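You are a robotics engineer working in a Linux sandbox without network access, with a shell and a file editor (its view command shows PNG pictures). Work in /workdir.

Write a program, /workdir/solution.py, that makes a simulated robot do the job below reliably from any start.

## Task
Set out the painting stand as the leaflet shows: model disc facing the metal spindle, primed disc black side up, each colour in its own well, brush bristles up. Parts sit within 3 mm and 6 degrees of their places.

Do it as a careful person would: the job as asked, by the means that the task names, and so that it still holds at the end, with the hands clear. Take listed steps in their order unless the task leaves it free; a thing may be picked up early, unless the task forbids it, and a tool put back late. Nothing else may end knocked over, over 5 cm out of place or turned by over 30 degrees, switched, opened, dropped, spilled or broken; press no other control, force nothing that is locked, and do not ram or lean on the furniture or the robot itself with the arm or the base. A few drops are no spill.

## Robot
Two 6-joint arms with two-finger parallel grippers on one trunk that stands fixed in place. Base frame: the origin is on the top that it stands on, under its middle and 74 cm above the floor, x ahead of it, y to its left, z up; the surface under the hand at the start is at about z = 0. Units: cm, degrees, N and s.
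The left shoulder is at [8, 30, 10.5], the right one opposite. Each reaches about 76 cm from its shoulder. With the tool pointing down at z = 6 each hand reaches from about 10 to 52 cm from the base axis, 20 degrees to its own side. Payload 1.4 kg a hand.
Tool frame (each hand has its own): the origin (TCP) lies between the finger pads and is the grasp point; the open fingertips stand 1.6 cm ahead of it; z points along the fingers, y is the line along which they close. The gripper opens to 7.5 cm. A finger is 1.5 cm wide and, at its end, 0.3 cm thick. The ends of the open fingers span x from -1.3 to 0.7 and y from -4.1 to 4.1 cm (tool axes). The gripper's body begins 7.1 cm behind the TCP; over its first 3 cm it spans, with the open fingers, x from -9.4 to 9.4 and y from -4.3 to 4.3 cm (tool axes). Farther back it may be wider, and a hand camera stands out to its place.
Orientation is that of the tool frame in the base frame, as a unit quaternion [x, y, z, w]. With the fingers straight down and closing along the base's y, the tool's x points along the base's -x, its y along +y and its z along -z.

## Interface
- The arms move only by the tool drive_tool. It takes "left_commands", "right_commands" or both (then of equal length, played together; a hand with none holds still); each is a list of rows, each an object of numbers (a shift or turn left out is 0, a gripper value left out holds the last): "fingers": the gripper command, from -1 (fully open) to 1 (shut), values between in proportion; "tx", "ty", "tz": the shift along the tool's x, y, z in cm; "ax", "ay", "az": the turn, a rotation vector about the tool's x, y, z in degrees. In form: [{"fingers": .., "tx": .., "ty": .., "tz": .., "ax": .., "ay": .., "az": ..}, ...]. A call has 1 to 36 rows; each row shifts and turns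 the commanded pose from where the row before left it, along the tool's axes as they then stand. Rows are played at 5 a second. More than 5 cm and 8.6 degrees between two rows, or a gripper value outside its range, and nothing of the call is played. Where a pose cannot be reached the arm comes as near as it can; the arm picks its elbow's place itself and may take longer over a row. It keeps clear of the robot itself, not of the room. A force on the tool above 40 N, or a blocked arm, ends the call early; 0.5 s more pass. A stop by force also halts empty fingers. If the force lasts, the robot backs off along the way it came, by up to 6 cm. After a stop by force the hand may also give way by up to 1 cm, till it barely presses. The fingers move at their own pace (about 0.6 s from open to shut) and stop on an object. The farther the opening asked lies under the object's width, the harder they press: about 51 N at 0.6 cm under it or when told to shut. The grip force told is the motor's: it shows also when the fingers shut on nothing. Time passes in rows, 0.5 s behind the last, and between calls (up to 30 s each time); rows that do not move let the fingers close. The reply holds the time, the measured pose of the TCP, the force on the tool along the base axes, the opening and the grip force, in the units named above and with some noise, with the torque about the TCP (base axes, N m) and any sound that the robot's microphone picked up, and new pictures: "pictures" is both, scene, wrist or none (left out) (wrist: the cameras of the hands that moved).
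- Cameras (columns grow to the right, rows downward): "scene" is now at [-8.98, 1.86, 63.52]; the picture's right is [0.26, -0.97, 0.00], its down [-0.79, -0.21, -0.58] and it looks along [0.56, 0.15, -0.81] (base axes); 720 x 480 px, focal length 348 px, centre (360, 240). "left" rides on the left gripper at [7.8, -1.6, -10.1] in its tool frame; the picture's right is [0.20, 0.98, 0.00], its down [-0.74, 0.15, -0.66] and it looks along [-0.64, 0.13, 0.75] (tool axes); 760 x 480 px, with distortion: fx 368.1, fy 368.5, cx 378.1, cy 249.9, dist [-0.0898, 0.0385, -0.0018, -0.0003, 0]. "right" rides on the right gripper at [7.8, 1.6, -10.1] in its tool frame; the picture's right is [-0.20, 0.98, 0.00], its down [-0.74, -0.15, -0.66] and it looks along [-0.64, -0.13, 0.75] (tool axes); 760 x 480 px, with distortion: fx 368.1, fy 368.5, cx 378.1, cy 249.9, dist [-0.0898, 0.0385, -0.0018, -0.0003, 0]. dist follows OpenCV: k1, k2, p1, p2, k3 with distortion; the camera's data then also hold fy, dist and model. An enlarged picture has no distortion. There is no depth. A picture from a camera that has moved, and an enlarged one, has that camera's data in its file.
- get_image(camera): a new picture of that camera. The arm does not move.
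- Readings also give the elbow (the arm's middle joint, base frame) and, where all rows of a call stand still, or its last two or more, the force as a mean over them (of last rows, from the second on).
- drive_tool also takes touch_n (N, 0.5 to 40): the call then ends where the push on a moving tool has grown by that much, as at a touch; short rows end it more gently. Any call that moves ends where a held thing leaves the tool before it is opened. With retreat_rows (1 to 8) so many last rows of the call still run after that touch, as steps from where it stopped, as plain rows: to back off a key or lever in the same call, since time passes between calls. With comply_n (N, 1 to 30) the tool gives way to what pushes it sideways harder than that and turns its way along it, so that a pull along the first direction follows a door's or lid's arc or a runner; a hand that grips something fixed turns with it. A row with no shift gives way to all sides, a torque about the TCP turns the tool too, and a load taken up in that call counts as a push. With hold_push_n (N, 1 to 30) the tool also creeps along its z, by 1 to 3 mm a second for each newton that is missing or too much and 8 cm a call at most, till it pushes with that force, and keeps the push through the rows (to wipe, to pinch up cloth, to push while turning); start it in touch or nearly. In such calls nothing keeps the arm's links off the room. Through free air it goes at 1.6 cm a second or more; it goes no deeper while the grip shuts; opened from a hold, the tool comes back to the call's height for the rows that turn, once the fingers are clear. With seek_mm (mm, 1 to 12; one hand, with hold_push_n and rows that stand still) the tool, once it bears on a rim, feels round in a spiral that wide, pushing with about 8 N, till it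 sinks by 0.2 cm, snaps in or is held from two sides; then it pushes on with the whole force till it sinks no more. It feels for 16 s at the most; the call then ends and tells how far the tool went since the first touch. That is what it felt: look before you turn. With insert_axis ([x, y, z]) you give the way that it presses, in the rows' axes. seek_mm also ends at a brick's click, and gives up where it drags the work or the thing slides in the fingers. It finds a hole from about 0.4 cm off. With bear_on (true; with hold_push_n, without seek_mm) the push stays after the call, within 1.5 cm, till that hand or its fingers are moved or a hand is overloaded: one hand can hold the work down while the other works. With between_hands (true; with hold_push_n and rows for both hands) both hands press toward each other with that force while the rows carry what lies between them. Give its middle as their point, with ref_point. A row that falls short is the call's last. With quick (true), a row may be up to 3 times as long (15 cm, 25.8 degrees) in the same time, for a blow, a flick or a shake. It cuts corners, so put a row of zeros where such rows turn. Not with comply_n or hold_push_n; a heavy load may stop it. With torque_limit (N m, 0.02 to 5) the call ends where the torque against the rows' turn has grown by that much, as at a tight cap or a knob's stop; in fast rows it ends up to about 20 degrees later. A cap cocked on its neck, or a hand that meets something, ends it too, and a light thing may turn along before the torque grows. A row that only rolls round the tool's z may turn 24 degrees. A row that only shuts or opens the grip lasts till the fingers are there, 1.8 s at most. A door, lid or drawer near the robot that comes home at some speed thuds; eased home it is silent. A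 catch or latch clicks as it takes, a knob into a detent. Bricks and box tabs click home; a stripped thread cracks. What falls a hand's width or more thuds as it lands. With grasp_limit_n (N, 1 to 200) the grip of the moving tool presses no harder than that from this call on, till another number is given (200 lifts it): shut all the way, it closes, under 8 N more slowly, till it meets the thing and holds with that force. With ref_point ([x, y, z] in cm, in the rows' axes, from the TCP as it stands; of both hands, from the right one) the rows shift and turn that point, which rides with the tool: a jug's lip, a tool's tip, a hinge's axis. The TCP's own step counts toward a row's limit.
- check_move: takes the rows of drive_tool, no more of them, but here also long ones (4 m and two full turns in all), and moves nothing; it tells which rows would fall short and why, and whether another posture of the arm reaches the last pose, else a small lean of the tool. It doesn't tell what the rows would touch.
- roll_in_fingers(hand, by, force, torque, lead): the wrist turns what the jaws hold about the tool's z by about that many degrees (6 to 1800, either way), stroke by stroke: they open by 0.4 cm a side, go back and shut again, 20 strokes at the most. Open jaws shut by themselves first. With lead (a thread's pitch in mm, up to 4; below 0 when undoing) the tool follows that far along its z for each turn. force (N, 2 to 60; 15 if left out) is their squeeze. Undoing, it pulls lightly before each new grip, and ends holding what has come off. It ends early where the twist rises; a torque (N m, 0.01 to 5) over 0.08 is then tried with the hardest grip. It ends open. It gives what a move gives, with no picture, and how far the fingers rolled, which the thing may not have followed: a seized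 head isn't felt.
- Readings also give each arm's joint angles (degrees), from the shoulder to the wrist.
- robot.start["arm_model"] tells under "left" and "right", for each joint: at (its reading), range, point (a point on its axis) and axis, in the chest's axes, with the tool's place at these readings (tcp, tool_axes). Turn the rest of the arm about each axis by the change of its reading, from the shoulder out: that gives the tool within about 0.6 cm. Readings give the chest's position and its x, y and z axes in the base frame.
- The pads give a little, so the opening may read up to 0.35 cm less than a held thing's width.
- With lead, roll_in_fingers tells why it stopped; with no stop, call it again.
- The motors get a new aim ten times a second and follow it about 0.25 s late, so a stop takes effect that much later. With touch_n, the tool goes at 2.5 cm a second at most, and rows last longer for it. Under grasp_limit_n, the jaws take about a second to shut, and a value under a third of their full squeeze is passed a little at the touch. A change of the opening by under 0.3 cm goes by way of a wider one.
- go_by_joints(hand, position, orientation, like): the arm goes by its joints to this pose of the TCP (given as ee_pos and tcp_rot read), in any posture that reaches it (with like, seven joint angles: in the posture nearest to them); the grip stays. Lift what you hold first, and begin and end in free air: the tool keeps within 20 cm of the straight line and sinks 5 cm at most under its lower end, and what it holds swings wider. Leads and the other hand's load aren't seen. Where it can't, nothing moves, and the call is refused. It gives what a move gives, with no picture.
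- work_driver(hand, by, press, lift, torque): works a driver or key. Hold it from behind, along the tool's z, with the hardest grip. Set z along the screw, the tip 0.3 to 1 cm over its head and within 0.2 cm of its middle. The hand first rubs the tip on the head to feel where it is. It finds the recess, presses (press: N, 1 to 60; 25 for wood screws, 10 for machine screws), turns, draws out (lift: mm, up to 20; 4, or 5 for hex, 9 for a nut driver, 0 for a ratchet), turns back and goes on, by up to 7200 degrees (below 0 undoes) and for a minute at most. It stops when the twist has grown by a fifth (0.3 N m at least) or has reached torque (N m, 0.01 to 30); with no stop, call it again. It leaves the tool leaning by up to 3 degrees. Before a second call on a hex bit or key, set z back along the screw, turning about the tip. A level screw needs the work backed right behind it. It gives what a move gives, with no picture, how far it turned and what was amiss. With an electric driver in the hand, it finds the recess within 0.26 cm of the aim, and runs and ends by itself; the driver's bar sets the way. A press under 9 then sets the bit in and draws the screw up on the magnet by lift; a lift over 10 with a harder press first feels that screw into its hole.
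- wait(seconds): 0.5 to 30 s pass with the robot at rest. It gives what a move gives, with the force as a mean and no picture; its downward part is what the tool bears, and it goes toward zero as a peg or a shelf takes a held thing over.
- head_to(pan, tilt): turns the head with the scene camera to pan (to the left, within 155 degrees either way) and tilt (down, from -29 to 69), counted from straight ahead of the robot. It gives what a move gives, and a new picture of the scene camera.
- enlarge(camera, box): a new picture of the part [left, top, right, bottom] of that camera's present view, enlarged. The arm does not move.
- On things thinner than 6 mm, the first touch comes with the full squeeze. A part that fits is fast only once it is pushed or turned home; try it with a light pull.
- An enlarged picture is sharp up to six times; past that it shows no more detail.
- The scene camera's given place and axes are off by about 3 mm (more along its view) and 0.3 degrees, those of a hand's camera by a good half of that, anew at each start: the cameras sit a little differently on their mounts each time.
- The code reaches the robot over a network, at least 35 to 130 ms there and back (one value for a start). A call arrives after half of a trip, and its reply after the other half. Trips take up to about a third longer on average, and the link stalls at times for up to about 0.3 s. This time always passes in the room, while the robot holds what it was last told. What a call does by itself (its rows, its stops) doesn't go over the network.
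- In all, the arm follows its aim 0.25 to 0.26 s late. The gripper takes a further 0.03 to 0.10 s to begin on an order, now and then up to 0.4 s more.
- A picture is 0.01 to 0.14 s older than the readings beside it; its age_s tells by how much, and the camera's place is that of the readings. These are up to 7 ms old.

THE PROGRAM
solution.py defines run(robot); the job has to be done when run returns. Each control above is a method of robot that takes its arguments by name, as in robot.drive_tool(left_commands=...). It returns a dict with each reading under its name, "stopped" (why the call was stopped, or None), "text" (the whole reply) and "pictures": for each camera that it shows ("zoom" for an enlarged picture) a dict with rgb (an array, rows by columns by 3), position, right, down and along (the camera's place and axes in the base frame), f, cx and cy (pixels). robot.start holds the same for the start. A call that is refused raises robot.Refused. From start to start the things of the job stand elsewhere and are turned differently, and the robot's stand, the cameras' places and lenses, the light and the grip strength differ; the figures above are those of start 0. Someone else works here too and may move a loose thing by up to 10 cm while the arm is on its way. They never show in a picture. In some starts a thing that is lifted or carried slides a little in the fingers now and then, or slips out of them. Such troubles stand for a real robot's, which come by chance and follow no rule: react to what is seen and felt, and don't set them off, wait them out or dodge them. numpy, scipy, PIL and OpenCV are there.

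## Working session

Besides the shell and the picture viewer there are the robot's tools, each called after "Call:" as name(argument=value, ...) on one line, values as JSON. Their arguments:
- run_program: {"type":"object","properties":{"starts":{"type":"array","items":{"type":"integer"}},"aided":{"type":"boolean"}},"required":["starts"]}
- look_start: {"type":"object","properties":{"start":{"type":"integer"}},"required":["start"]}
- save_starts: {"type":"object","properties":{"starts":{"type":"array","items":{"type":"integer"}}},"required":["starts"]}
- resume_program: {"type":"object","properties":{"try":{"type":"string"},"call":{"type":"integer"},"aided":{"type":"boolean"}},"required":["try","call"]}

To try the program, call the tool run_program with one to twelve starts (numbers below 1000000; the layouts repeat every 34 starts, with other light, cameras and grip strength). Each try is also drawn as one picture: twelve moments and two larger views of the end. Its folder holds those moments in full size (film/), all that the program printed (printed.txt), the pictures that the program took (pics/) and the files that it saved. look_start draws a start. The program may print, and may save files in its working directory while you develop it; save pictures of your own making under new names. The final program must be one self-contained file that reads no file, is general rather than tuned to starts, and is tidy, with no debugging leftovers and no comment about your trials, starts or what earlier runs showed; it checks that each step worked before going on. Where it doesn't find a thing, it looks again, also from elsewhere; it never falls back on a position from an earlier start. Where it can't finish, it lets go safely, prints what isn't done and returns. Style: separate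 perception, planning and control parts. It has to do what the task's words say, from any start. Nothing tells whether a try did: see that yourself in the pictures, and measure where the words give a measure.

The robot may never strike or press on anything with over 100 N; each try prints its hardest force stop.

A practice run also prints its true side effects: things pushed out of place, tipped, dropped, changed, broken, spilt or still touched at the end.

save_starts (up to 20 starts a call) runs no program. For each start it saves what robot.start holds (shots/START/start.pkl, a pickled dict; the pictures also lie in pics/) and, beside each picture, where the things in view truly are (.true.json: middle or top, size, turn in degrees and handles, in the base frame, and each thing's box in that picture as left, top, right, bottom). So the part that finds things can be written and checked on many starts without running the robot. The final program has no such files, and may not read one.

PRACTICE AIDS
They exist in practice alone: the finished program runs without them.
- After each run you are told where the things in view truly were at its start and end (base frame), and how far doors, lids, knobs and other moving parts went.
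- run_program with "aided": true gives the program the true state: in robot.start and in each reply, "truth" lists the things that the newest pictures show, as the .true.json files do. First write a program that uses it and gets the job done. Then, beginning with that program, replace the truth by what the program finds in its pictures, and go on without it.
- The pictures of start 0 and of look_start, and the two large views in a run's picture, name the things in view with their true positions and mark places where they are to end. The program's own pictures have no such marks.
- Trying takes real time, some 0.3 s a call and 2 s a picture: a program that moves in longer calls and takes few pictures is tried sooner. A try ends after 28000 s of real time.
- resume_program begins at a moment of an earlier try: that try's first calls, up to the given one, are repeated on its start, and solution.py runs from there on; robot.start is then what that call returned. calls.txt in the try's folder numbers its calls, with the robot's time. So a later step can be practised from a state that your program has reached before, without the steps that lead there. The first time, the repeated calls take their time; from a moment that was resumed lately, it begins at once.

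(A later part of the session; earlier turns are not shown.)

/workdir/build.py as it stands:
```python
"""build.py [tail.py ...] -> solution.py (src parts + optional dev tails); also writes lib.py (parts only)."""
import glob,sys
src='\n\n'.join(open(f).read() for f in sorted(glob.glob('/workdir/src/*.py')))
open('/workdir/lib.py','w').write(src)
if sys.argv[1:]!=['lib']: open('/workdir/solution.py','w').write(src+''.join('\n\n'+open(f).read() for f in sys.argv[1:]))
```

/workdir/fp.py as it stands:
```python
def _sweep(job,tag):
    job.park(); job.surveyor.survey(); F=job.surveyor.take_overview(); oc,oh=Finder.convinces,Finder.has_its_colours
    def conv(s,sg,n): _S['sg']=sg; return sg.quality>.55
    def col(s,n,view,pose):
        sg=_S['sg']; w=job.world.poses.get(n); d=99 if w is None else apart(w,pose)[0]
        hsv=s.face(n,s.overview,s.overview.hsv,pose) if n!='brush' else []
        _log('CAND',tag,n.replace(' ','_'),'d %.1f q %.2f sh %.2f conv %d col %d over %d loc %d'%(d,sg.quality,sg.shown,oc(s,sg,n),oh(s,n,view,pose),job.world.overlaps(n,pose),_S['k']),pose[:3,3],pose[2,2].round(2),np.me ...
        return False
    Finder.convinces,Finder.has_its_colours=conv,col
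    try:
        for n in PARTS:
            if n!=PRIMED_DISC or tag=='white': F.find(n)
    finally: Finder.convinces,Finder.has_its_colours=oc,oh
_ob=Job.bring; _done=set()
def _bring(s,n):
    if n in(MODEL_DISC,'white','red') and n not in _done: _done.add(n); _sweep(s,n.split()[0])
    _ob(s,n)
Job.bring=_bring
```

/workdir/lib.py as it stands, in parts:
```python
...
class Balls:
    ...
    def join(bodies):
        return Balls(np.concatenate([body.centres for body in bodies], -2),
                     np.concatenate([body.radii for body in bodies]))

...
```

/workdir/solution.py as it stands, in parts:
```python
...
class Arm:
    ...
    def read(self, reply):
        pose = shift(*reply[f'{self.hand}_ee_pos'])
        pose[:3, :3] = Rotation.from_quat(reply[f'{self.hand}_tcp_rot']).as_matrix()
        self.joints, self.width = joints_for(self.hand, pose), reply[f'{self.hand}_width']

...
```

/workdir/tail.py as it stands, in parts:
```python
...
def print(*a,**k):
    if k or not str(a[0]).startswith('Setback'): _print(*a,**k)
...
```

```bash
cd /workdir && python3 build.py && python3 - <<'EOF'
import glob,re,collections,numpy as np
T=collections.defaultdict(list); n=0
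for f in sorted(glob.glob('runs/028_start*/log.txt')):
    for l in open(f):
        if 'CAND' in l:
            w=l.split(); i=w.index('CAND'); name=w[i+2]; d=float(w[i+4]); q=float(w[i+6]); conv,col,over=w[i+10],w[i+12],w[i+14]; n+=1
            if d>2.5 and col=='1': print(f[14:17],' '.join(w[i+1:]))
            elif d<=2.5 and name=='white': T[f[14:17]].append((q,col,over,l.rsplit('[',1)[1].strip()[:-1].split()[1:]))
            elif d<1 and over=='1' and 'disc' not in name and name!='brush': print('TRUE OVERLAP',f[14:17],l)
print(n)
for k,v in T.items(): print(k,v)
EOF
grep -h -E "SETBACK|FINAL|CRASH|END" runs/028_start*/log.txt | cut -c1-170; grep -E "white" runs/028_start292/log.txt | grep -v CAND | cut -c1-130 | head -20
```

```text
275 model white d 54.3 q 0.68 sh 0.56 conv 0 col 1 over 0 loc 84 [-9.37 -43.15 2.76] -0.05 [19.25 0.08 0.97]
275 model brush d 14.9 q 0.78 sh 1.00 conv 1 col 1 over 0 loc 166 [50.15 -38.78 0.45] -0.0
275 model brush d 14.9 q 0.76 sh 1.00 conv 1 col 1 over 0 loc 197 [50.16 -38.79 0.45] 0.0
275 model brush d 14.9 q 0.78 sh 1.00 conv 1 col 1 over 0 loc 228 [50.15 -38.78 0.45] -0.0
275 white brush d 14.9 q 0.79 sh 1.00 conv 1 col 1 over 0 loc 389 [50.16 -38.79 0.45] 0.0
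275 white brush d 14.9 q 0.76 sh 1.00 conv 1 col 1 over 0 loc 420 [50.16 -38.79 0.45] 0.0
275 white brush d 14.9 q 0.78 sh 1.00 conv 1 col 1 over 0 loc 451 [50.17 -38.79 0.45] 0.0
275 red white d 46.4 q 0.69 sh 0.61 conv 1 col 1 over 0 loc 604 [-9.55 -43.04 2.93] -0.04 [19.94 0.07 0.97]
275 red brush d 14.9 q 0.70 sh 1.00 conv 1 col 1 over 0 loc 675 [50.14 -38.77 0.45] -0.0
275 red brush d 14.9 q 0.71 sh 1.00 conv 1 col 1 over 0 loc 706 [50.17 -38.78 0.45] 0.0
275 red brush d 14.9 q 0.75 sh 0.97 conv 1 col 1 over 0 loc 737 [50.12 -38.9 0.45] 0.0
282 model brush d 13.9 q 0.71 sh 0.96 conv 1 col 1 over 0 loc 155 [50.63 -15.59 0.64] -0.05
282 model brush d 13.3 q 0.73 sh 0.99 conv 1 col 1 over 0 loc 186 [50.1 -15.6 0.88] -0.09
282 model brush d 13.7 q 0.73 sh 0.97 conv 1 col 1 over 0 loc 217 [50.54 -15.57 0.75] -0.05
282 white model_disc d 7.5 q 0.63 sh 0.67 conv 0 col 1 over 0 loc 293 [45.75 23.58 2.35] 0.79 [170.11 0.18 0.4]
282 white brush d 13.9 q 0.72 sh 0.96 conv 1 col 1 over 0 loc 397 [50.63 -15.59 0.64] -0.05
282 white brush d 13.9 q 0.72 sh 0.96 conv 1 col 1 over 0 loc 428 [50.62 -15.59 0.64] -0.05
282 white brush d 13.7 q 0.73 sh 0.97 conv 1 col 1 over 0 loc 459 [50.54 -15.57 0.75] -0.05
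282 red brush d 13.4 q 0.71 sh 0.98 conv 1 col 1 over 0 loc 670 [50.14 -15.46 0.82] -0.09
282 red brush d 13.9 q 0.69 sh 0.96 conv 1 col 1 over 0 loc 701 [50.62 -15.6 0.64] -0.05
282 red brush d 13.4 q 0.73 sh 0.98 conv 1 col 1 over 0 loc 732 [50.16 -15.47 0.82] -0.09
282 red brush d 13.3 q 0.71 sh 0.98 conv 1 col 1 over 0 loc 763 [50.06 -15.44 0.93] -0.09
286 model brush d 14.7 q 0.73 sh 1.00 conv 1 col 1 over 0 loc 168 [50.38 -38.07 0.45] 0.0
286 model brush d 14.6 q 0.73 sh 0.99 conv 1 col 1 over 0 loc 199 [50.57 -37.98 0.71] 0.05
286 model brush d 14.9 q 0.70 sh 1.00 conv 1 col 1 over 0 loc 230 [50.65 -38.19 0.45] -0.0
286 white model_disc d 3.4 q 0.56 sh 1.00 conv 0 col 1 over 0 loc 291 [39.49 -0.79 4.77] 0.85 [152.66 0.2 0.35]
286 white white d 70.6 q 0.56 sh 0.84 conv 0 col 1 over 0 loc 315 [-10.04 -6.56 2.15] 0.98 [286.83 0.07 1.13]
286 white brush d 14.7 q 0.74 sh 1.00 conv 1 col 1 over 0 loc 398 [50.53 -38.12 0.66] 0.05
286 white brush d 14.7 q 0.73 sh 0.99 conv 1 col 1 over 0 loc 429 [50.63 -38.03 0.62] 0.05
286 white brush d 14.7 q 0.75 sh 1.00 conv 1 col 1 over 0 loc 460 [50.37 -38.06 0.45] 0.0
286 white brush d 14.7 q 0.76 sh 0.89 conv 1 col 1 over 0 loc 491 [50.43 -37.94 0.45] 0.0
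286 red brush d 14.7 q 0.74 sh 1.00 conv 1 col 1 over 0 loc 701 [50.64 -38.02 0.62] 0.05
286 red brush d 14.7 q 0.72 sh 1.00 conv 1 col 1 over 0 loc 732 [50.52 -38.12 0.66] 0.05
286 red brush d 14.7 q 0.76 sh 0.97 conv 1 col 1 over 0 loc 763 [50.63 -38.02 0.62] 0.05
286 red brush d 15.4 q 0.73 sh 0.93 conv 1 col 1 over 0 loc 794 [51.21 -38.49 0.45] -0.0
291 model brush d 14.4 q 0.80 sh 1.00 conv 1 col 1 over 0 loc 151 [48.99 -50.46 1.23] 0.11
291 model brush d 14.4 q 0.80 sh 1.00 conv 1 col 1 over 0 loc 182 [48.99 -50.47 1.24] 0.11
291 model brush d 14.6 q 0.75 sh 1.00 conv 1 col 1 over 0 loc 213 [49.04 -50.36 0.81] 0.05
291 white brush d 15.9 q 0.75 sh 1.00 conv 1 col 1 over 0 loc 376 [50.04 -51.34 0.45] 0.0
291 white brush d 15.9 q 0.71 sh 1.00 conv 1 col 1 over 0 loc 407 [50.08 -51.2 0.45] -0.0
291 white brush d 15.8 q 0.71 sh 1.00 conv 1 col 1 over 0 loc 438 [49.98 -51.13 0.45] 0.0
291 red brush d 14.6 q 0.76 sh 1.00 conv 1 col 1 over 0 loc 636 [48.99 -50.45 0.82] 0.05
291 red brush d 14.6 q 0.77 sh 1.00 conv 1 col 1 over 0 loc 667 [49.01 -50.48 0.82] 0.05
291 red brush d 15.7 q 0.76 sh 1.00 conv 1 col 1 over 0 loc 698 [50.05 -51.34 0.82] -0.05
292 model brush d 14.0 q 0.73 sh 1.00 conv 1 col 1 over 0 loc 184 [37.94 -50.52 0.61] -0.05
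292 model brush d 14.0 q 0.73 sh 1.00 conv 1 col 1 over 0 loc 215 [37.93 -50.51 0.67] -0.05
292 model brush d 14.4 q 0.77 sh 0.97 conv 1 col 1 over 0 loc 246 [38.34 -51.1 0.9] 0.0
292 white brush d 14.0 q 0.76 sh 1.00 conv 1 col 1 over 0 loc 392 [38.09 -50.85 1.05] -0.0
292 white brush d 13.9 q 0.77 sh 1.00 conv 1 col 1 over 0 loc 423 [37.92 -50.7 1.] 0.0
292 white brush d 13.8 q 0.72 sh 1.00 conv 1 col 1 over 0 loc 454 [37.86 -50.44 0.83] -0.05
292 red model_disc d 5.1 q 0.65 sh 0.93 conv 0 col 1 over 0 loc 571 [33.17 -8.46 3.27] 0.95 [155.18 0.2 0.35]
292 red brush d 14.1 q 0.72 sh 1.00 conv 1 col 1 over 0 loc 655 [37.97 -50.56 0.61] -0.05
292 red brush d 14.2 q 0.77 sh 1.00 conv 1 col 1 over 0 loc 686 [38.19 -50.96 0.9] -0.0
292 red brush d 14.0 q 0.72 sh 1.00 conv 1 col 1 over 0 loc 717 [37.94 -50.54 0.61] -0.05
293 model brush d 15.7 q 0.73 sh 1.00 conv 1 col 1 over 0 loc 151 [50.26 -50.54 0.45] 0.0
293 model brush d 16.2 q 0.73 sh 1.00 conv 1 col 1 over 0 loc 182 [50.7 -50.88 0.45] 0.0
293 model brush d 14.7 q 0.75 sh 1.00 conv 1 col 1 over 0 loc 213 [49.43 -49.88 0.79] 0.05
293 white brush d 15.0 q 0.76 sh 1.00 conv 1 col 1 over 0 loc 369 [49.7 -50.09 0.86] 0.05
293 white brush d 16.2 q 0.73 sh 1.00 conv 1 col 1 over 0 loc 400 [50.72 -50.89 0.45] 0.0
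293 white brush d 15.7 q 0.73 sh 1.00 conv 1 col 1 over 0 loc 431 [50.15 -50.45 0.45] 0.0
293 red white d 52.5 q 0.57 sh 0.66 conv 0 col 1 over 0 loc 574 [-9.55 -42.4 2.62] 0.04 [14.42 0.07 0.99]
293 red brush d 15.7 q 0.74 sh 1.00 conv 1 col 1 over 0 loc 642 [50.22 -50.5 0.45] 0.0
293 red brush d 15.7 q 0.73 sh 1.00 conv 1 col 1 over 0 loc 673 [50.22 -50.5 0.45] 0.0
293 red brush d 14.7 q 0.75 sh 1.00 conv 1 col 1 over 0 loc 704 [49.43 -49.88 0.79] 0.05
295 model brush d 15.4 q 0.74 sh 1.00 conv 1 col 1 over 0 loc 152 [49.94 -50.37 0.45] 0.0
295 model brush d 15.4 q 0.73 sh 1.00 conv 1 col 1 over 0 loc 183 [49.87 -50.32 0.45] 0.0
295 model brush d 14.7 q 0.77 sh 1.00 conv 1 col 1 over 0 loc 214 [49.43 -49.95 0.83] 0.05
295 model brush d 14.9 q 0.72 sh 0.96 conv 1 col 1 over 0 loc 245 [49.41 -49.93 0.45] 0.0
295 white brush d 15.6 q 0.73 sh 1.00 conv 1 col 1 over 0 loc 401 [50.12 -50.52 0.45] -0.0
295 white brush d 14.9 q 0.78 sh 1.00 conv 1 col 1 over 0 loc 432 [49.71 -50.18 0.84] 0.05
295 white brush d 15.1 q 0.73 sh 1.00 conv 1 col 1 over 0 loc 463 [49.66 -50.14 0.45] -0.0
295 white brush d 14.8 q 0.77 sh 0.92 conv 1 col 1 over 0 loc 494 [49.52 -50.03 0.7] 0.05
295 red brush d 16.2 q 0.76 sh 1.00 conv 1 col 1 over 0 loc 725 [50.66 -50.95 0.45] 0.0
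295 red brush d 16.0 q 0.76 sh 1.00 conv 1 col 1 over 0 loc 756 [50.47 -50.8 0.45] 0.0
295 red brush d 14.8 q 0.77 sh 1.00 conv 1 col 1 over 0 loc 787 [49.54 -50.04 0.83] 0.05
295 red brush d 15.1 q 0.73 sh 0.95 conv 1 col 1 over 0 loc 818 [49.65 -50.13 0.45] 0.0
319 model model_disc d 6.9 q 0.60 sh 1.00 conv 0 col 1 over 0 loc 68 [39.63 57.38 3.39] 0.66 [164.4 0.18 0.32]
319 model yellow d 2.9 q 0.58 sh 1.00 conv 0 col 1 over 0 loc 111 [38.2 -19.5 3.67] 0.84 [43.74 0.59 0.95]
319 model brush d 14.3 q 0.75 sh 1.00 conv 1 col 1 over 0 loc 147 [51.6 -2.53 0.45] 0.0
319 model brush d 14.3 q 0.74 sh 1.00 conv 1 col 1 over 0 loc 178 [51.6 -2.53 0.45] 0.0
319 model brush d 14.4 q 0.75 sh 1.00 conv 1 col 1 over 0 loc 209 [51.61 -2.53 0.45] 0.0
319 white yellow d 2.8 q 0.58 sh 1.00 conv 0 col 1 over 0 loc 339 [38.2 -19.51 3.62] 0.85 [43.34 0.59 0.95]
319 white brush d 14.3 q 0.75 sh 1.00 conv 1 col 1 over 0 loc 375 [51.6 -2.53 0.45] 0.0
319 white brush d 14.3 q 0.74 sh 1.00 conv 1 col 1 over 0 loc 406 [51.6 -2.53 0.45] 0.0
319 white brush d 14.3 q 0.75 sh 1.00 conv 1 col 1 over 0 loc 437 [51.61 -2.53 0.45] 0.0
319 red yellow d 2.8 q 0.57 sh 1.00 conv 0 col 1 over 0 loc 652 [38.21 -19.51 3.65] 0.84 [42.95 0.6 0.94]
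319 red brush d 14.3 q 0.74 sh 1.00 conv 1 col 1 over 0 loc 688 [51.6 -2.53 0.45] 0.0
319 red brush d 14.3 q 0.73 sh 1.00 conv 1 col 1 over 0 loc 719 [51.6 -2.53 0.45] 0.0
319 red brush d 14.3 q 0.73 sh 1.00 conv 1 col 1 over 0 loc 750 [51.6 -2.53 0.45] 0.0
390
275 [(0.9, '1', '0', ['0.04', '1.']), (0.91, '1', '0', ['0.04', '1.01']), (0.97, '1', '0', ['0.02', '1.09'])]
282 [(0.9, '1', '0', ['0.03', '0.98']), (0.92, '1', '0', ['0.03', '0.98']), (0.9, '1', '0', ['0.03', '0.98']), (0.92, '1', '0', ['0.03', '0.98']), (0.92, '1', '0', ['0.03', '0.98'])]
286 [(0.9, '1', '0', ['0.04', '0.98']), (0.88, '1', '0', ['0.04', '0.99']), (0.94, '1', '0', ['0.03', '1.09'])]
291 [(0.85, '1', '0', ['0.04', '1.04']), (0.85, '1', '0', ['0.04', '1.04']), (0.84, '1', '0', ['0.04', '1.04']), (0.83, '1', '0', ['0.04', '1.04']), (0.88, '1', '0', ['0.05', '0.93'])]
292 [(0.91, '1', '0', ['0.05', '0.92']), (0.95, '1', '0', ['0.05', '0.93'])]
293 [(0.93, '1', '0', ['0.08', '1.07']), (0.87, '1', '0', ['0.08', '1.07']), (0.94, '1', '0', ['0.09', '1.07']), (0.64, '1', '0', ['0.09', '1.07']), (0.91, '1', '0', ['0.05', '0.92'])]
295 [(0.89, '1', '0', ['0.03', '1.03']), (0.86, '1', '0', ['0.03', '1.02']), (0.86, '1', '0', ['0.04', '0.89'])]
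319 [(0.87, '1', '0', ['0.02', '0.97']), (0.87, '1', '0', ['0.02', '0.97']), (0.92, '1', '0', ['0.02', '0.99'])]
292  421    SETBACK the fingers missed the violet
512  744 FINAL mod 0.06/90 pri 0.08/0 whi 0.11/0 blu 0.22/0 gre 0.11/0 vio 0.16/0 red 0.03/0 yel 0.15/0 bru 0.05/0 spin 178.0
512  744 END real 1465 cpu 194 rss (243, 352)
457  656 FINAL mod 0.15/90 pri 0.10/0 whi 0.11/0 blu 0.16/0 gre 0.11/0 vio 0.16/0 red 0.03/0 yel 0.16/0 bru 0.09/0 spin 0.0
457  656 END real 1344 cpu 179 rss (168, 304)
468  652 FINAL mod 0.03/90 pri 0.06/0 whi 0.04/0 blu 0.10/0 gre 0.07/0 vio 0.07/0 red 0.03/0 yel 0.05/0 bru 0.09/0 spin -2.0
468  652 END real 1334 cpu 178 rss (174, 312)
366  527    SETBACK the fingers missed the yellow
441  635 FINAL mod 0.15/90 pri 0.09/0 whi 0.04/0 blu 0.15/0 gre 0.14/0 vio 0.16/0 red 0.16/0 yel 0.14/0 bru 0.13/0 spin 180.0
441  635 END real 1285 cpu 158 rss (177, 298)
477  664 FINAL mod 0.10/90 pri 0.05/0 whi 0.03/0 blu 0.10/0 gre 0.10/0 vio 0.03/0 red 0.10/0 yel 0.10/0 bru 0.05/0 spin 183.0
477  664 END real 1407 cpu 179 rss (169, 314)
468  657 FINAL mod 0.10/90 pri 0.11/0 whi 0.10/0 blu 0.10/0 gre 0.10/0 vio 0.10/0 red 0.10/0 yel 0.10/0 bru 0.05/0 spin 180.0
468  657 END real 1363 cpu 162 rss (236, 324)
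200  302    SETBACK the white is not where it was
463  638 FINAL mod 0.10/90 pri 0.05/0 whi 0.10/0 blu 0.03/0 gre 0.14/0 vio 0.10/0 red 0.10/0 yel 0.10/0 bru 0.11/0 spin 0.0
463  638 END real 1369 cpu 184 rss (184, 294)
398  616    SETBACK the red is not where it was
403  625     SETBACK the right arm has no free path
406  657     SETBACK the right arm has no free path
511  857 FINAL mod 0.07/89 pri 0.12/0 whi 0.12/0 blu 0.05/0 gre 0.10/0 vio 0.06/0 red 0.19/0 yel 0.17/0 bru 0.10/0 spin 0.0
511  857 END real 1732 cpu 342 rss (268, 323)
 11   11    loc22 white head q 0.14 sh 0.39 obj 0.88 125.3 cam 0.00 0.0
 12   11    loc23 white head q 0.17 sh 0.98 obj 0.83 76.3 cam 0.00 0.0
 13   11    loc24 white head q 0.73 sh 1.00 obj 2.42 72.1 cam 0.00 0.0
 13   11    loc25 white head q 0.89 sh 1.00 obj 0.11 0.1 cam 0.00 0.0
 13   11    loc26 white head q 0.63 sh 1.00 obj 0.19 2.5 cam 0.00 0.0
 13   11    loc27 white head q 0.86 sh 1.00 obj 0.08 0.0 cam 0.00 0.0
 14   11    loc28 white head q 0.86 sh 1.00 obj 2.07 180.0 cam 0.00 0.0
 14   11    loc29 white head q 0.91 sh 1.00 obj 0.15 0.1 cam 0.00 0.0
 14   11    loc30 white head q 0.69 sh 1.00 obj 0.14 4.2 cam 0.00 0.0
 14   11    loc31 white head q 0.87 sh 1.00 obj 0.05 0.1 cam 0.00 0.0
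 15   11    loc32 white head q 0.38 sh 0.78 obj 0.12 146.6 cam 0.00 0.0
 16   11    loc33 white head q 0.23 sh 1.00 obj 0.62 116.3 cam 0.00 0.0
 17   11    loc34 white head q 0.20 sh 0.64 obj 1.39 78.9 cam 0.00 0.0
 18   11    loc35 white head q 0.87 sh 0.28 obj 1.50 76.8 cam 0.00 0.0
 18   11   find -> white None
 23   11    loc49 white head q 0.10 sh 0.59 obj 1.21 148.1 cam 0.00 0.0
 24   11    loc50 white head q 0.21 sh 0.99 obj 1.86 5.7 cam 0.00 0.0
 25   11    loc51 white head q 0.40 sh 0.75 obj 0.90 148.5 cam 0.00 0.0
 26   11    loc52 white head q 0.19 sh 0.84 obj 1.24 118.5 cam 0.00 0.0
 27   11    loc53 white head q 0.18 sh 0.64 obj 1.35 78.6 cam 0.00 0.0
```

```bash
cd /workdir && grep -B9 -A22 "fingers missed" runs/028_start292/log.txt | grep -v " loc.*head" | cut -c1-150; echo ------; grep -B7 -A22 "fingers missed" runs/028_start291/log.txt | grep -v " loc.*head" | cut -c1-150; echo -----; grep -B6 -A50 "red is not where" runs/028_start319/log.txt | grep -v " loc.*head" | cut -c1-150
```

```text
------
360  519    glide -> [18. -60.31 8.06] err [-0.18 0.11 0.06] 0.3 5.69
361  520     truth yellow [13.2, -57.0, 2.3] -139.0 0
361  520    glide -> [18.01 -60.31 3.56] err [-0.09 0.12 0.07] 0.2 5.69
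362  521    glide -> [18.01 -60.31 3.56] err [-0.04 -0.01 0.03] 0.1 5.69
363  522    release
364  523     glide -> [17.98 -60.28 3.55] err [-0.04 0. 0.02] 0.0 0.0
366  527    glide -> [17.91 -60.3 9.09] err [-0.09 0.11 0.05] 0.2 5.66
366  527    SETBACK the fingers missed the yellow
367  531   follow -> right 1 [0 -35 105 20 0 0] lag [-0.09 0.05 -0.08] 5.66
370  531   find -> yellow [12.77 -57.03 2.3] [-0. 0. 1.]
370  531  survey -> missing []
370  531  pick_up yellow ======== real 1115 rss (177, 298)
370  531   first_stop -> 2.4 right [12.77 -57.03 2.3]
370  531   grip right 0
372  539     follow -> right 1 [-70 8 103 67 1 -39] lag [-0.04 0.03 0.25] 5.66
373  539    loc735 jar hand q 0.78 sh 1.00 obj 0.15 0.1 cam 0.06 0.1
374  540    glide -> [12.74 -57.17 8.04] err [-0.24 0.1 0.11] 0.3 5.66
375  542    glide -> [12.74 -57.18 3.54] err [-0.19 0.08 0.15] 0.2 5.66
376  542    glide -> [12.74 -57.18 3.54] err [0.01 0.03 0.06] 0.3 5.66
377  544   grip -> width 3.86
378  546   glide -> [12.76 -57.2 9.08] err [-0.03 0.03 -0.03] 0.2 3.86 TRUE-est [0.2 -0. 0.04] tilt 0/0
379  546   measure_hold 3.86
380  546    loc736 jar hand q 0.88 sh 0.83 obj 0.09 0.3 cam 0.05 0.1
-----
395  571  pick_up red ======== real 1299 rss (225, 297)
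395  571   first_stop -> 2.9 left [4.92 -10.07 2.34]
395  571   grip left 0
397  616      truth red [0.4, -17.7, 2.3] 90.0 0
397  616     follow -> left 1 [-86 32 70 77 1 -71] lag [0.06 0.05 0.39] 5.68
398  616    loc752 jar hand q 0.02 sh 1.00 obj 0.21 0.0 cam 0.07 0.0
398  616    SETBACK the red is not where it was
399  622   follow -> left 1 [0 -35 105 20 1 0] lag [-0.11 -0.02 0.04] 5.68
402  622   find -> red [0.86 -17.56 2.34] [-0. 0. 1.]
402  622  survey -> missing []
402  622  pick_up red ======== real 1317 rss (236, 297)
402  622   first_stop -> 4.9 right [0.86 -17.56 2.34]
402  622   grip right 0
403  625     SETBACK the right arm has no free path
405  625   find -> red [0.83 -17.51 2.53] [-0.01 0.01 1.]
405  625  survey -> missing []
405  625  pick_up red ======== real 1418 rss (237, 297)
405  625   first_stop -> 5.2 right [0.83 -17.51 2.53]
405  625   grip right 0
406  657     SETBACK the right arm has no free path
408  657   find -> red [0.82 -17.49 2.61] [-0.01 0.01 1.]
408  657  survey -> missing []
408  657  pick_up red ======== real 1506 rss (237, 297)
408  657   first_stop -> 7.5 right [0.82 -17.49 2.61]
408  657   first_stop -> 5.0 left [0.82 -17.49 2.61]
408  657   grip left CRAMPED_JAR 0
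410  706     follow -> left 1 [-91 28 74 54 23 46] lag [-0.07 0.08 0.28] 4.99
411  706    loc760 jar hand q 0.86 sh 1.00 obj 0.22 0.8 cam 0.08 0.2
412  707    glide -> [2.48 -16.08 8.62] err [-0.13 0.04 0.23] 0.3 4.99
413  709    glide -> [0.74 -17.59 4.76] err [-0.17 0.12 0.24] 0.4 4.99
414  710    glide -> [0.74 -17.59 4.76] err [-0.02 0.12 -0.11] 0.2 4.99
415  711    glide -> [0.74 -17.59 4.76] err [-0.02 0.14 -0.03] 0.3 4.99
416  712   grip -> width 3.86
417  714   glide -> [0.72 -17.47 10.23] err [-0.12 -0.01 -0.23] 0.0 3.86 TRUE-est [-0.03 0.22 -0.13] tilt 0/1
418  714   measure_hold 3.86
419  714    loc761 jar hand q 0.89 sh 0.92 obj 0.05 0.4 cam 0.03 0.0
419  714    loc764 jar hand q 0.89 sh 0.92 obj 0.05 0.4 cam 0.03 0.0
419  714    loc765 jar hand q 0.89 sh 0.93 obj 0.09 0.6 cam 0.01 0.0
419  714    loc768 jar hand q 0.89 sh 0.93 obj 0.09 0.6 cam 0.01 0.0
419  714    loc769 jar hand q 0.89 sh 0.92 obj 0.09 0.5 cam 0.01 0.0
419  714    loc772 jar hand q 0.89 sh 0.92 obj 0.09 0.5 cam 0.01 0.0
419  714   measure_hold -> slid [0.06 0. -0.04 0. -0.37 -0.] drift [0. 0. 0.] TRUE-est [0.01 0.15 0.01] tilt 0/1
419  714  carry_on
419  714   put_down 1.0 left [26. 21.62 3.66]
```

```bash
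cd /workdir && export OMP_NUM_THREADS=1 && python3 build.py && python3 -c "
import ast;ast.parse(open('solution.py').read());import solution;print('ok')" && grep -c -E "_log|pickle|open\(" solution.py; cp solution.py solution_029.py; rm -rf src_v9; cp -r src src_v9; diff solution_027.py solution.py
```

```text
ok
0
514c514
<     Refuted poses are those at which a hand has looked in vain."""
---
>     Refuted poses are those at which a hand has looked in vain, or at which no hand gets."""
554a555,561
>     def doubts(self, pose):
>         return sum(apart(refuted, pose)[0] < 1.5 for refuted in self.refuted)
> 
>     def overlaps(self, name, pose):
>         part = SHAPES[name].balls.at(pose)
>         return min(part.gap(solid) for solid in self.solids([name, *FLOORS])) < -0.6
> 
773c780,781
<          'yellow': (47, 12, (0.58, 1), (0.45, 2)), 'holder': (34, 12, (0.23, 0.6), (0.3, 2))}
---
>          'yellow': (47, 12, (0.58, 1), (0.45, 2)), 'white': (0, 360, (0, 0.2), (0.35, 2)),
>          'holder': (34, 12, (0.23, 0.6), (0.3, 2))}
858,859c866,867
<         """Where a hand has looked in vain, only a clear sighting counts, and in the end none does."""
<         doubts = sum(apart(pose, sighting.pose)[0] < 1.5 for pose in self.world.refuted)
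---
>         """Where it was refuted, or inside another thing, only a clear sighting counts; in the end none does."""
>         doubts = self.world.doubts(sighting.pose) + (name in WELLS and self.world.overlaps(name, sighting.pose))
1019c1027
<             return np.sum(hsv[:, 1] < 0.2 if name == 'white' else tinted(hsv, name)) > max(4, 0.4 * len(hsv))
---
>             return np.sum(tinted(hsv, name)) > max(4, 0.4 * len(hsv))
1860c1868,1872
<             raise DeadEnd(f'no hand can bring the {name} to its place')
---
>             pose = self.world.poses[name]
>             trouble = DeadEnd if self.world.doubts(pose) else Setback
>             self.world.refuted.append(pose)
>             self.surveyor.doubt(name)
>             raise trouble(f'no hand can bring the {name} to its place')
```

Call:
run_program(starts=[33])

```text
start 33: the simulator could not run this start; take another
```

Call:
run_program(starts=[360,340,342,344,348,349,351,355,357,362])

```text
start 360: the program ran to its end; ended at 1455 s after 642 calls; force stops 0; side effects: none; picture: runs/030_start360/film.png
truly, at the start (base frame, cm): painting stand middle [22.3, -16.0, 4.9], turned -90.0 degrees; model flower disc middle [24.3, 9.4, 7.0], turned -94.0 degrees; primed black disc middle [17.3, 9.9, 7.0], turned -94.0 degrees; white paint jar middle [15.9, -64.6, 2.3], turned -38.0 degrees; blue paint jar middle [47.9, -40.6, 2.3], turned -30.0 degrees; green paint jar middle [-0.8, -42.8, 2.3], turned -83.0 degrees; violet paint jar middle [18.3, -46.5, 3.2], turned -34.0 degrees; red paint jar middle [0.2, -52.1, 2.3], turned 144.0 degrees; yellow paint jar middle [1.4, -9.7, 2.3], turned 85.0 degrees; blue flat brush middle [30.4, -42.9, 9.9], turned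 -90.0 degrees; paint jar board middle [22.6, -46.5, 1.8], turned -90.0 degrees; twin disc holder middle [20.6, 9.6, 1.6], turned -94.0 degrees; painting stand leaflet middle [47.5, -8.8, 13.3], turned -96.0 degrees; brush box middle [17.0, -92.3, 1.0], turned 1.0 degrees
truly, at the end (base frame, cm): painting stand middle [22.3, -16.0, 4.9], turned -90.0 degrees; model flower disc middle [29.8, -7.7, 6.9], turned -90.0 degrees; primed black disc middle [19.6, -8.2, 8.6], turned -15.0 degrees; white paint jar middle [28.7, -21.9, 3.7], turned -33.0 degrees; blue paint jar middle [28.7, -28.4, 3.7], turned 41.0 degrees; green paint jar middle [22.2, -21.8, 3.7], turned 1.0 degrees; violet paint jar middle [22.2, -28.3, 3.7], turned 11.0 degrees; red paint jar middle [15.9, -21.9, 3.7], turned -147.0 degrees; yellow paint jar middle [15.9, -28.5, 3.7], turned -118.0 degrees; blue flat brush middle [26.8, -16.4, 9.4], turned -59.0 degrees; painting stand leaflet middle [47.5, -8.8, 13.3], turned -96.0 degrees
Setback: the white slipped out of the fingers
Setback: the yellow is not where it was
Setback: the yellow lies otherwise than it seemed
Setback: the yellow lies otherwise than it seemed
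Setback: the brush slipped out of the fingers
Setback: the brush lies otherwise than it seemed
Setback: the brush is not where it was
Setback: the brush is not where it was
Setback: the brush is not where it was
Setback: the brush is not where it was
Setback: the brush is not where it was
Setback: the brush is not where it was
Setback: the brush is not where it was
Setback: the brush is not where it was
Setback: the brush is not where it was
Setback: the brush is not where it was
Setback: the brush is not where it was
Setback: the brush is not where it was
Setback: the brush is not where it was
Setback: the brush is not where it was
Setback: the brush is not where it was
Setback: the brush is not where it was
Setback: the brush is not where it was
Setback: the brush is not where it was
Setback: the brush is not where it was
Setback: the brush is not where it was
Setback: the fingers missed the brush
The stand is set out.

start 340: the program ran to its end; ended at 542 s after 328 calls; force stops 0; side effects: none; picture: runs/030_start340/film.png
truly, at the start (base frame, cm): painting stand middle [32.0, 15.7, 4.9], turned -90.0 degrees; model flower disc middle [34.9, 41.9, 7.0], turned -85.0 degrees; primed black disc middle [27.9, 41.3, 7.0], turned -85.0 degrees; white paint jar middle [11.5, -5.1, 2.3], turned 61.0 degrees; blue paint jar middle [12.9, -12.9, 2.3], turned -81.0 degrees; green paint jar middle [14.0, 19.3, 2.3], turned -57.0 degrees; violet paint jar middle [25.6, -27.2, 2.8], turned -17.0 degrees; red paint jar middle [41.6, -21.5, 3.2], turned 92.0 degrees; yellow paint jar middle [37.9, -27.8, 2.8], turned 107.0 degrees; blue flat brush middle [40.6, -12.0, 9.9], turned -92.0 degrees; twin disc holder middle [31.1, 41.6, 1.6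], turned -85.0 degrees; painting stand leaflet middle [58.8, 27.5, 13.3], turned -95.0 degrees; paint jar board middle [32.7, -15.3, 1.8], turned -92.0 degrees; brush box middle [27.0, -62.3, 1.0], turned 1.0 degrees; red tub middle [24.6, -69.7, 1.8], turned -87.0 degrees
truly, at the end (base frame, cm): painting stand middle [27.2, 15.2, 4.9], turned -93.0 degrees; model flower disc middle [34.9, 23.1, 6.9], turned -93.0 degrees; primed black disc middle [24.8, 23.2, 8.6], turned -45.0 degrees; white paint jar middle [33.3, 9.2, 3.7], turned 92.0 degrees; blue paint jar middle [33.0, 2.5, 3.7], turned -68.0 degrees; green paint jar middle [26.8, 9.5, 3.7], turned -103.0 degrees; violet paint jar middle [26.6, 2.9, 3.7], turned 39.0 degrees; red paint jar middle [20.6, 9.7, 3.7], turned 109.0 degrees; yellow paint jar middle [20.2, 3.2, 3.7], turned -81.0 degrees; blue flat brush middle [31.7, 14.6, 9.4], turned -93.0 degrees; painting stand leaflet middle [58.8, 27.5, 13.3], turned -95.0 degrees; twin disc holder middle [31.1, 41.6, 1.6], turned -85.0 degrees; paint jar board middle [32.7, -15.3, 1.8], turned -92.0 degrees
Setback: the green slipped out of the fingers
The stand is set out.

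start 342: the program ran to its end; ended at 608 s after 371 calls; force stops 0; side effects: none; picture: runs/030_start342/film.png
truly, at the start (base frame, cm): painting stand middle [31.7, 15.9, 4.9], turned -86.0 degrees; model flower disc middle [34.2, 43.7, 7.0], turned -92.0 degrees; primed black disc middle [27.2, 44.0, 7.0], turned -92.0 degrees; white paint jar middle [15.6, -23.0, 2.3], turned 138.0 degrees; blue paint jar middle [45.8, -32.2, 2.3], turned 82.0 degrees; green paint jar middle [14.4, -3.0, 2.3], turned -66.0 degrees; violet paint jar middle [16.5, -13.9, 2.3], turned 176.0 degrees; red paint jar middle [57.6, -13.1, 2.3], turned -48.0 degrees; yellow paint jar middle [22.9, -29.5, 2.3], turned 80.0 degrees; blue flat brush middle [40.7, -10.0, 9.9], turned -89.0 degrees; painting stand leaflet middle [59.5, 26.4, 13.3], turned -95.0 degrees; twin disc holder middle [30.4, 43.9, 1.6], turned -92.0 degrees; paint jar board middle [33.0, -13.7, 1.8], turned -89.0 degrees; brush box middle [27.0, -62.3, 1.0], turned 1.0 degrees
truly, at the end (base frame, cm): painting stand middle [31.7, 15.9, 4.9], turned -86.0 degrees; model flower disc middle [38.5, 24.9, 6.9], turned -86.0 degrees; primed black disc middle [28.4, 23.6, 8.6], turned -42.0 degrees; white paint jar middle [38.5, 10.5, 3.7], turned 52.0 degrees; blue paint jar middle [38.9, 3.9, 3.7], turned 136.0 degrees; green paint jar middle [32.1, 10.2, 3.7], turned -12.0 degrees; violet paint jar middle [32.5, 3.6, 3.7], turned -126.0 degrees; red paint jar middle [25.8, 9.8, 3.7], turned -29.0 degrees; yellow paint jar middle [26.1, 3.2, 3.7], turned -131.0 degrees; blue flat brush middle [36.2, 15.8, 9.4], turned -85.0 degrees; painting stand leaflet middle [59.5, 26.4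, 13.3], turned -95.0 degrees; twin disc holder middle [30.4, 43.9, 1.6], turned -92.0 degrees
The stand is set out.

start 344: the program ran to its end; ended at 641 s after 410 calls; force stops 0; side effects: none; picture: runs/030_start344/film.png
truly, at the start (base frame, cm): painting stand middle [31.9, 20.8, 4.9], turned -83.0 degrees; model flower disc middle [34.8, 46.3, 7.0], turned -91.0 degrees; primed black disc middle [27.8, 46.4, 7.0], turned -91.0 degrees; white paint jar middle [11.2, 3.1, 2.3], turned 69.0 degrees; blue paint jar middle [14.2, -3.9, 2.3], turned -97.0 degrees; green paint jar middle [26.4, -9.3, 3.2], turned 66.0 degrees; violet paint jar middle [38.5, -19.6, 3.2], turned 107.0 degrees; red paint jar middle [17.2, -26.3, 2.3], turned 42.0 degrees; yellow paint jar middle [59.2, -4.5, 2.3], turned -20.0 degrees; blue flat brush middle [40.4, -7.9, 9.9], turned -90.0 degrees; painting stand leaflet middle [59.0, 25.8, 13.3], turned -93.0 degrees; twin disc holder middle [31.1, 46.4, 1.6], turned -91.0 degrees; paint jar board middle [32.6, -11.5, 1.8], turned -90.0 degrees; brush box middle [27.0, -57.3, 1.0], turned 1.0 degrees; red tub middle [24.6, -64.7, 1.8], turned -87.0 degrees
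truly, at the end (base frame, cm): painting stand middle [31.9, 20.8, 4.9], turned -83.0 degrees; model flower disc middle [38.3, 30.0, 6.9], turned -83.0 degrees; primed black disc middle [28.2, 28.3, 8.6], turned -34.0 degrees; white paint jar middle [39.1, 15.9, 3.7], turned -85.0 degrees; blue paint jar middle [39.9, 9.4, 3.7], turned -54.0 degrees; green paint jar middle [32.6, 15.1, 3.7], turned 99.0 degrees; violet paint jar middle [33.5, 8.5, 3.7], turned 159.0 degrees; red paint jar middle [26.4, 14.3, 3.7], turned -81.0 degrees; yellow paint jar middle [27.2, 7.6, 3.7], turned -17.0 degrees; blue flat brush middle [36.5, 21.0, 9.4], turned -83.0 degrees; painting stand leaflet middle [59.0, 25.8, 13.3], turned -93.0 degrees; twin disc holder middle [31.1, 46.4, 1.6], turned -91.0 degrees
The stand is set out.

start 348: the program ran to its end; ended at 557 s after 337 calls; force stops 0; side effects: none; picture: runs/030_start348/film.png
truly, at the start (base frame, cm): painting stand middle [32.3, 14.0, 4.9], turned -90.0 degrees; model flower disc middle [33.9, 43.7, 7.0], turned -86.0 degrees; primed black disc middle [26.9, 43.3, 7.0], turned -86.0 degrees; white paint jar middle [15.0, -5.3, 2.3], turned 76.0 degrees; blue paint jar middle [15.9, -23.0, 2.3], turned 95.0 degrees; green paint jar middle [54.2, -20.6, 2.3], turned -18.0 degrees; violet paint jar middle [39.0, -22.8, 3.2], turned 54.0 degrees; red paint jar middle [14.9, -15.8, 2.3], turned -178.0 degrees; yellow paint jar middle [32.8, -12.9, 3.2], turned -172.0 degrees; blue flat brush middle [40.4, -12.9, 9.9], turned -90.0 degrees; paint jar board middle [32.6, -16.5, 1.8], turned -90.0 degrees; twin disc holder middle [30.2, 43.5, 1.6], turned -86.0 degrees; painting stand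 leaflet middle [60.9, 12.2, 13.3], turned -90.0 degrees; brush box middle [27.0, -62.3, 1.0], turned 1.0 degrees
truly, at the end (base frame, cm): painting stand middle [32.3, 14.0, 4.9], turned -90.0 degrees; model flower disc middle [39.7, 22.3, 6.9], turned -90.0 degrees; primed black disc middle [29.6, 21.8, 8.6], turned -30.0 degrees; white paint jar middle [38.7, 8.3, 3.7], turned 121.0 degrees; blue paint jar middle [38.8, 1.5, 3.7], turned 60.0 degrees; green paint jar middle [32.3, 8.2, 3.7], turned -14.0 degrees; violet paint jar middle [32.2, 1.6, 3.7], turned 169.0 degrees; red paint jar middle [25.9, 8.2, 3.7], turned -128.0 degrees; yellow paint jar middle [26.0, 1.6, 3.7], turned 52.0 degrees; blue flat brush middle [36.8, 13.6, 9.4], turned -90.0 degrees; twin disc holder middle [30.2, 43.5, 1.6], turned -86.0 degrees; painting stand leaflet middle [60.9, 12.2, 13.3], turned -90.0 degrees; paint jar board middle [32.6, -16.5, 1.8], turned -90.0 degrees
The stand is set out.

start 349: the program ran to its end; ended at 524 s after 318 calls; force stops 0; side effects: none; picture: runs/030_start349/film.png
truly, at the start (base frame, cm): painting stand middle [32.0, 12.6, 4.9], turned -87.0 degrees; model flower disc middle [34.5, 41.2, 7.0], turned -85.0 degrees; primed black disc middle [27.6, 40.6, 7.0], turned -85.0 degrees; white paint jar middle [10.1, -10.3, 2.3], turned -71.0 degrees; blue paint jar middle [39.8, -34.1, 2.3], turned -91.0 degrees; green paint jar middle [32.7, -19.7, 3.2], turned -173.0 degrees; violet paint jar middle [45.1, -18.9, 2.7], turned -99.0 degrees; red paint jar middle [15.9, 7.7, 2.3], turned -155.0 degrees; yellow paint jar middle [16.3, -0.8, 2.3], turned -7.0 degrees; blue flat brush middle [40.4,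 -12.9, 9.9], turned -90.0 degrees; twin disc holder middle [30.8, 40.9, 1.6], turned -85.0 degrees; paint jar board middle [32.6, -16.5, 1.8], turned -90.0 degrees; painting stand leaflet middle [58.7, 12.8, 13.3], turned -97.0 degrees; brush box middle [27.0, -62.3, 1.0], turned 1.0 degrees
truly, at the end (base frame, cm): painting stand middle [32.0, 12.6, 4.9], turned -87.0 degrees; model flower disc middle [39.0, 21.3, 6.9], turned -87.0 degrees; primed black disc middle [28.9, 20.2, 8.6], turned -38.0 degrees; white paint jar middle [38.7, 7.1, 3.7], turned -8.0 degrees; blue paint jar middle [39.1, 0.4, 3.7], turned -28.0 degrees; green paint jar middle [32.3, 6.8, 3.7], turned -134.0 degrees; violet paint jar middle [32.7, 0.2, 3.7], turned -93.0 degrees; red paint jar middle [26.0, 6.4, 3.7], turned -92.0 degrees; yellow paint jar middle [26.3, -0.1, 3.7], turned 36.0 degrees; blue flat brush middle [36.6, 12.4, 9.4], turned -87.0 degrees; twin disc holder middle [30.8, 40.9, 1.6], turned -85.0 degrees; painting stand leaflet middle [58.7, 12.8, 13.3], turned -97.0 degrees; paint jar board middle [32.6, -16.5, 1.8], turned -90.0 degrees
The stand is set out.

start 351: the program ran to its end; ended at 507 s after 321 calls; force stops 0; side effects: none; picture: runs/030_start351/film.png
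truly, at the start (base frame, cm): painting stand middle [25.5, 19.4, 4.9], turned -89.0 degrees; model flower disc middle [35.2, 44.5, 7.0], turned -111.0 degrees; white paint jar middle [14.9, -3.2, 2.3], turned 36.0 degrees; blue paint jar middle [6.8, -14.8, 2.3], turned -11.0 degrees; green paint jar middle [21.5, -26.5, 2.3], turned -64.0 degrees; violet paint jar middle [39.3, -12.4, 3.2], turned 65.0 degrees; red paint jar middle [17.3, -14.9, 2.3], turned 157.0 degrees; yellow paint jar middle [31.3, -17.0, 3.2], turned 71.0 degrees; blue flat brush middle [40.4, -7.9, 9.9], turned -90.0 degrees; twin disc holder middle [31.7, 45.8, 1.6], turned -111.0 degrees; painting stand leaflet middle [58.6, 20.2, 13.3], turned -87.0 degrees; paint jar board middle [32.6, -11.5, 1.8], turned -90.0 degrees; brush box middle [27.0, -57.3, 1.0], turned 1.0 degrees
truly, at the end (base frame, cm): painting stand middle [25.5, 19.4, 4.9], turned -89.0 degrees; model flower disc middle [32.9, 27.9, 6.9], turned -89.0 degrees; primed black disc middle [22.6, 27.1, 8.6], turned -45.0 degrees; white paint jar middle [32.0, 13.7, 3.7], turned 77.0 degrees; blue paint jar middle [32.0, 7.1, 3.7], turned 65.0 degrees; green paint jar middle [25.5, 13.6, 3.7], turned -168.0 degrees; violet paint jar middle [25.6, 7.0, 3.7], turned 56.0 degrees; red paint jar middle [19.2, 13.6, 3.7], turned -162.0 degrees; yellow paint jar middle [19.2, 6.9, 3.7], turned 122.0 degrees; blue flat brush middle [30.1, 19.0, 9.4], turned -89.0 degrees; painting stand leaflet middle [58.6, 20.2, 13.3], turned -87.0 degrees; twin disc holder middle [31.7, 45.8, 1.6], turned -111.0 degrees
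The stand is set out.

start 355: the program ran to its end; ended at 539 s after 343 calls; force stops 0; side effects: none; picture: runs/030_start355/film.png
truly, at the start (base frame, cm): painting stand middle [27.3, 9.0, 4.9], turned -90.0 degrees; model flower disc middle [30.4, 38.9, 7.0], turned -86.0 degrees; primed black disc middle [23.4, 38.4, 7.0], turned -86.0 degrees; white paint jar middle [20.7, -22.4, 3.2], turned -60.0 degrees; blue paint jar middle [22.0, -36.4, 2.3], turned 81.0 degrees; green paint jar middle [32.9, -28.7, 3.2], turned -92.0 degrees; violet paint jar middle [30.1, -39.0, 2.3], turned 21.0 degrees; red paint jar middle [12.4, -8.3, 2.3], turned -53.0 degrees; yellow paint jar middle [11.8, -20.4, 2.3], turned 94.0 degrees; blue flat brush middle [35.4, -17.9, 9.9], turned -90.0 degrees; painting stand leaflet middle [51.0, 16.5, 13.3], turned -88.0 degrees; paint jar board middle [27.6, -21.5, 1.8], turned -90.0 degrees; twin disc holder middle [26.6, 38.6, 1.6], turned -86.0 degrees; brush box middle [22.0, -67.3, 1.0], turned 1.0 degrees
truly, at the end (base frame, cm): painting stand middle [27.3, 9.0, 4.9], turned -90.0 degrees; model flower disc middle [34.6, 17.4, 6.9], turned -90.0 degrees; primed black disc middle [24.5, 16.8, 8.6], turned -31.0 degrees; white paint jar middle [33.7, 3.2, 3.7], turned -94.0 degrees; blue paint jar middle [33.7, -3.4, 3.7], turned -170.0 degrees; green paint jar middle [27.3, 3.2, 3.7], turned -52.0 degrees; violet paint jar middle [27.3, -3.3, 3.7], turned 51.0 degrees; red paint jar middle [20.9, 3.2, 3.7], turned 62.0 degrees; yellow paint jar middle [21.0, -3.5, 3.7], turned 49.0 degrees; blue flat brush middle [31.8, 8.6, 9.4], turned -90.0 degrees; painting stand leaflet middle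 [51.0, 16.5, 13.3], turned -88.0 degrees; twin disc holder middle [26.6, 38.6, 1.6], turned -86.0 degrees; paint jar board middle [27.6, -21.5, 1.8], turned -90.0 degrees
The stand is set out.

start 357: the program ran to its end; ended at 546 s after 351 calls; force stops 0; side effects: none; picture: runs/030_start357/film.png
truly, at the start (base frame, cm): painting stand middle [32.1, 15.7, 4.9], turned -90.0 degrees; model flower disc middle [34.7, 43.3, 7.0], turned -72.0 degrees; primed black disc middle [28.1, 41.2, 7.0], turned -72.0 degrees; white paint jar middle [32.4, -32.9, 2.3], turned -135.0 degrees; blue paint jar middle [24.0, -10.0, 3.2], turned 22.0 degrees; green paint jar middle [28.2, -16.7, 3.2], turned -84.0 degrees; violet paint jar middle [50.0, -9.8, 2.3], turned -166.0 degrees; red paint jar middle [18.0, 4.1, 2.3], turned -117.0 degrees; yellow paint jar middle [15.9, -12.6, 2.3], turned 124.0 degrees; blue flat brush middle [40.4, -12.9, 9.9], turned -90.0 degrees; twin disc holder middle [31.1, 42.2, 1.6], turned -72.0 degrees; paint jar board middle [32.6, -16.5, 1.8], turned -90.0 degrees; painting stand leaflet middle [57.6, 19.2, 13.3], turned -82.0 degrees; brush box middle [27.0, -62.3, 1.0], turned 1.0 degrees; red tub middle [24.6, -69.7, 1.8], turned -87.0 degrees
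truly, at the end (base frame, cm): painting stand middle [32.1, 15.7, 4.9], turned -90.0 degrees; model flower disc middle [39.4, 24.1, 6.9], turned -90.0 degrees; primed black disc middle [29.3, 23.5, 8.6], turned -46.0 degrees; white paint jar middle [38.5, 9.9, 3.7], turned -107.0 degrees; blue paint jar middle [38.5, 3.4, 3.7], turned 57.0 degrees; green paint jar middle [32.0, 10.0, 3.7], turned -46.0 degrees; violet paint jar middle [32.1, 3.3, 3.7], turned -141.0 degrees; red paint jar middle [25.6, 9.9, 3.7], turned 133.0 degrees; yellow paint jar middle [25.8, 3.3, 3.7], turned 169.0 degrees; blue flat brush middle [36.6, 15.4, 9.4], turned -89.0 degrees; painting stand leaflet middle [57.6, 19.2, 13.3], turned -82.0 degrees; twin disc holder middle [31.1, 42.1, 1.6], turned -73.0 degrees; paint jar board middle [32.6, -16.5, 1.8], turned -90.0 degrees
The stand is set out.

start 362: the program ran to its end; ended at 586 s after 375 calls; force stops 0; side effects: none; picture: runs/030_start362/film.png
truly, at the start (base frame, cm): painting stand middle [32.1, 25.2, 4.9], turned -82.0 degrees; model flower disc middle [34.2, 51.5, 7.0], turned -93.0 degrees; primed black disc middle [27.2, 51.9, 7.0], turned -93.0 degrees; white paint jar middle [45.0, -13.0, 2.7], turned 139.0 degrees; blue paint jar middle [7.9, -11.0, 2.3], turned 137.0 degrees; green paint jar middle [33.2, -21.9, 2.3], turned -80.0 degrees; violet paint jar middle [32.0, -6.3, 3.2], turned 149.0 degrees; red paint jar middle [24.8, 3.3, 3.2], turned 58.0 degrees; yellow paint jar middle [15.1, -15.1, 2.3], turned -27.0 degrees; blue flat brush middle [40.4, -2.9, 9.9], turned -90.0 degrees; painting stand leaflet middle [59.9, 21.4, 13.3], turned -88.0 degrees; twin disc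 holder middle [30.5, 51.7, 1.6], turned -93.0 degrees; paint jar board middle [32.6, -6.5, 1.8], turned -90.0 degrees; brush box middle [27.0, -52.3, 1.0], turned 1.0 degrees
truly, at the end (base frame, cm): painting stand middle [32.1, 25.2, 4.9], turned -82.0 degrees; model flower disc middle [38.3, 34.4, 6.9], turned -82.0 degrees; primed black disc middle [28.3, 32.5, 8.6], turned -52.0 degrees; white paint jar middle [39.3, 20.4, 3.7], turned -174.0 degrees; blue paint jar middle [40.3, 13.9, 3.7], turned -161.0 degrees; green paint jar middle [32.9, 19.5, 3.7], turned -82.0 degrees; violet paint jar middle [33.9, 13.0, 3.7], turned 177.0 degrees; red paint jar middle [26.6, 18.5, 3.7], turned 96.0 degrees; yellow paint jar middle [27.7, 12.0, 3.7], turned 31.0 degrees; blue flat brush middle [36.7, 25.4, 9.4], turned -81.0 degrees; painting stand leaflet middle [59.9, 21.4, 13.3], turned -88.0 degrees
Setback: the blue is not where it was
The stand is set out.
```

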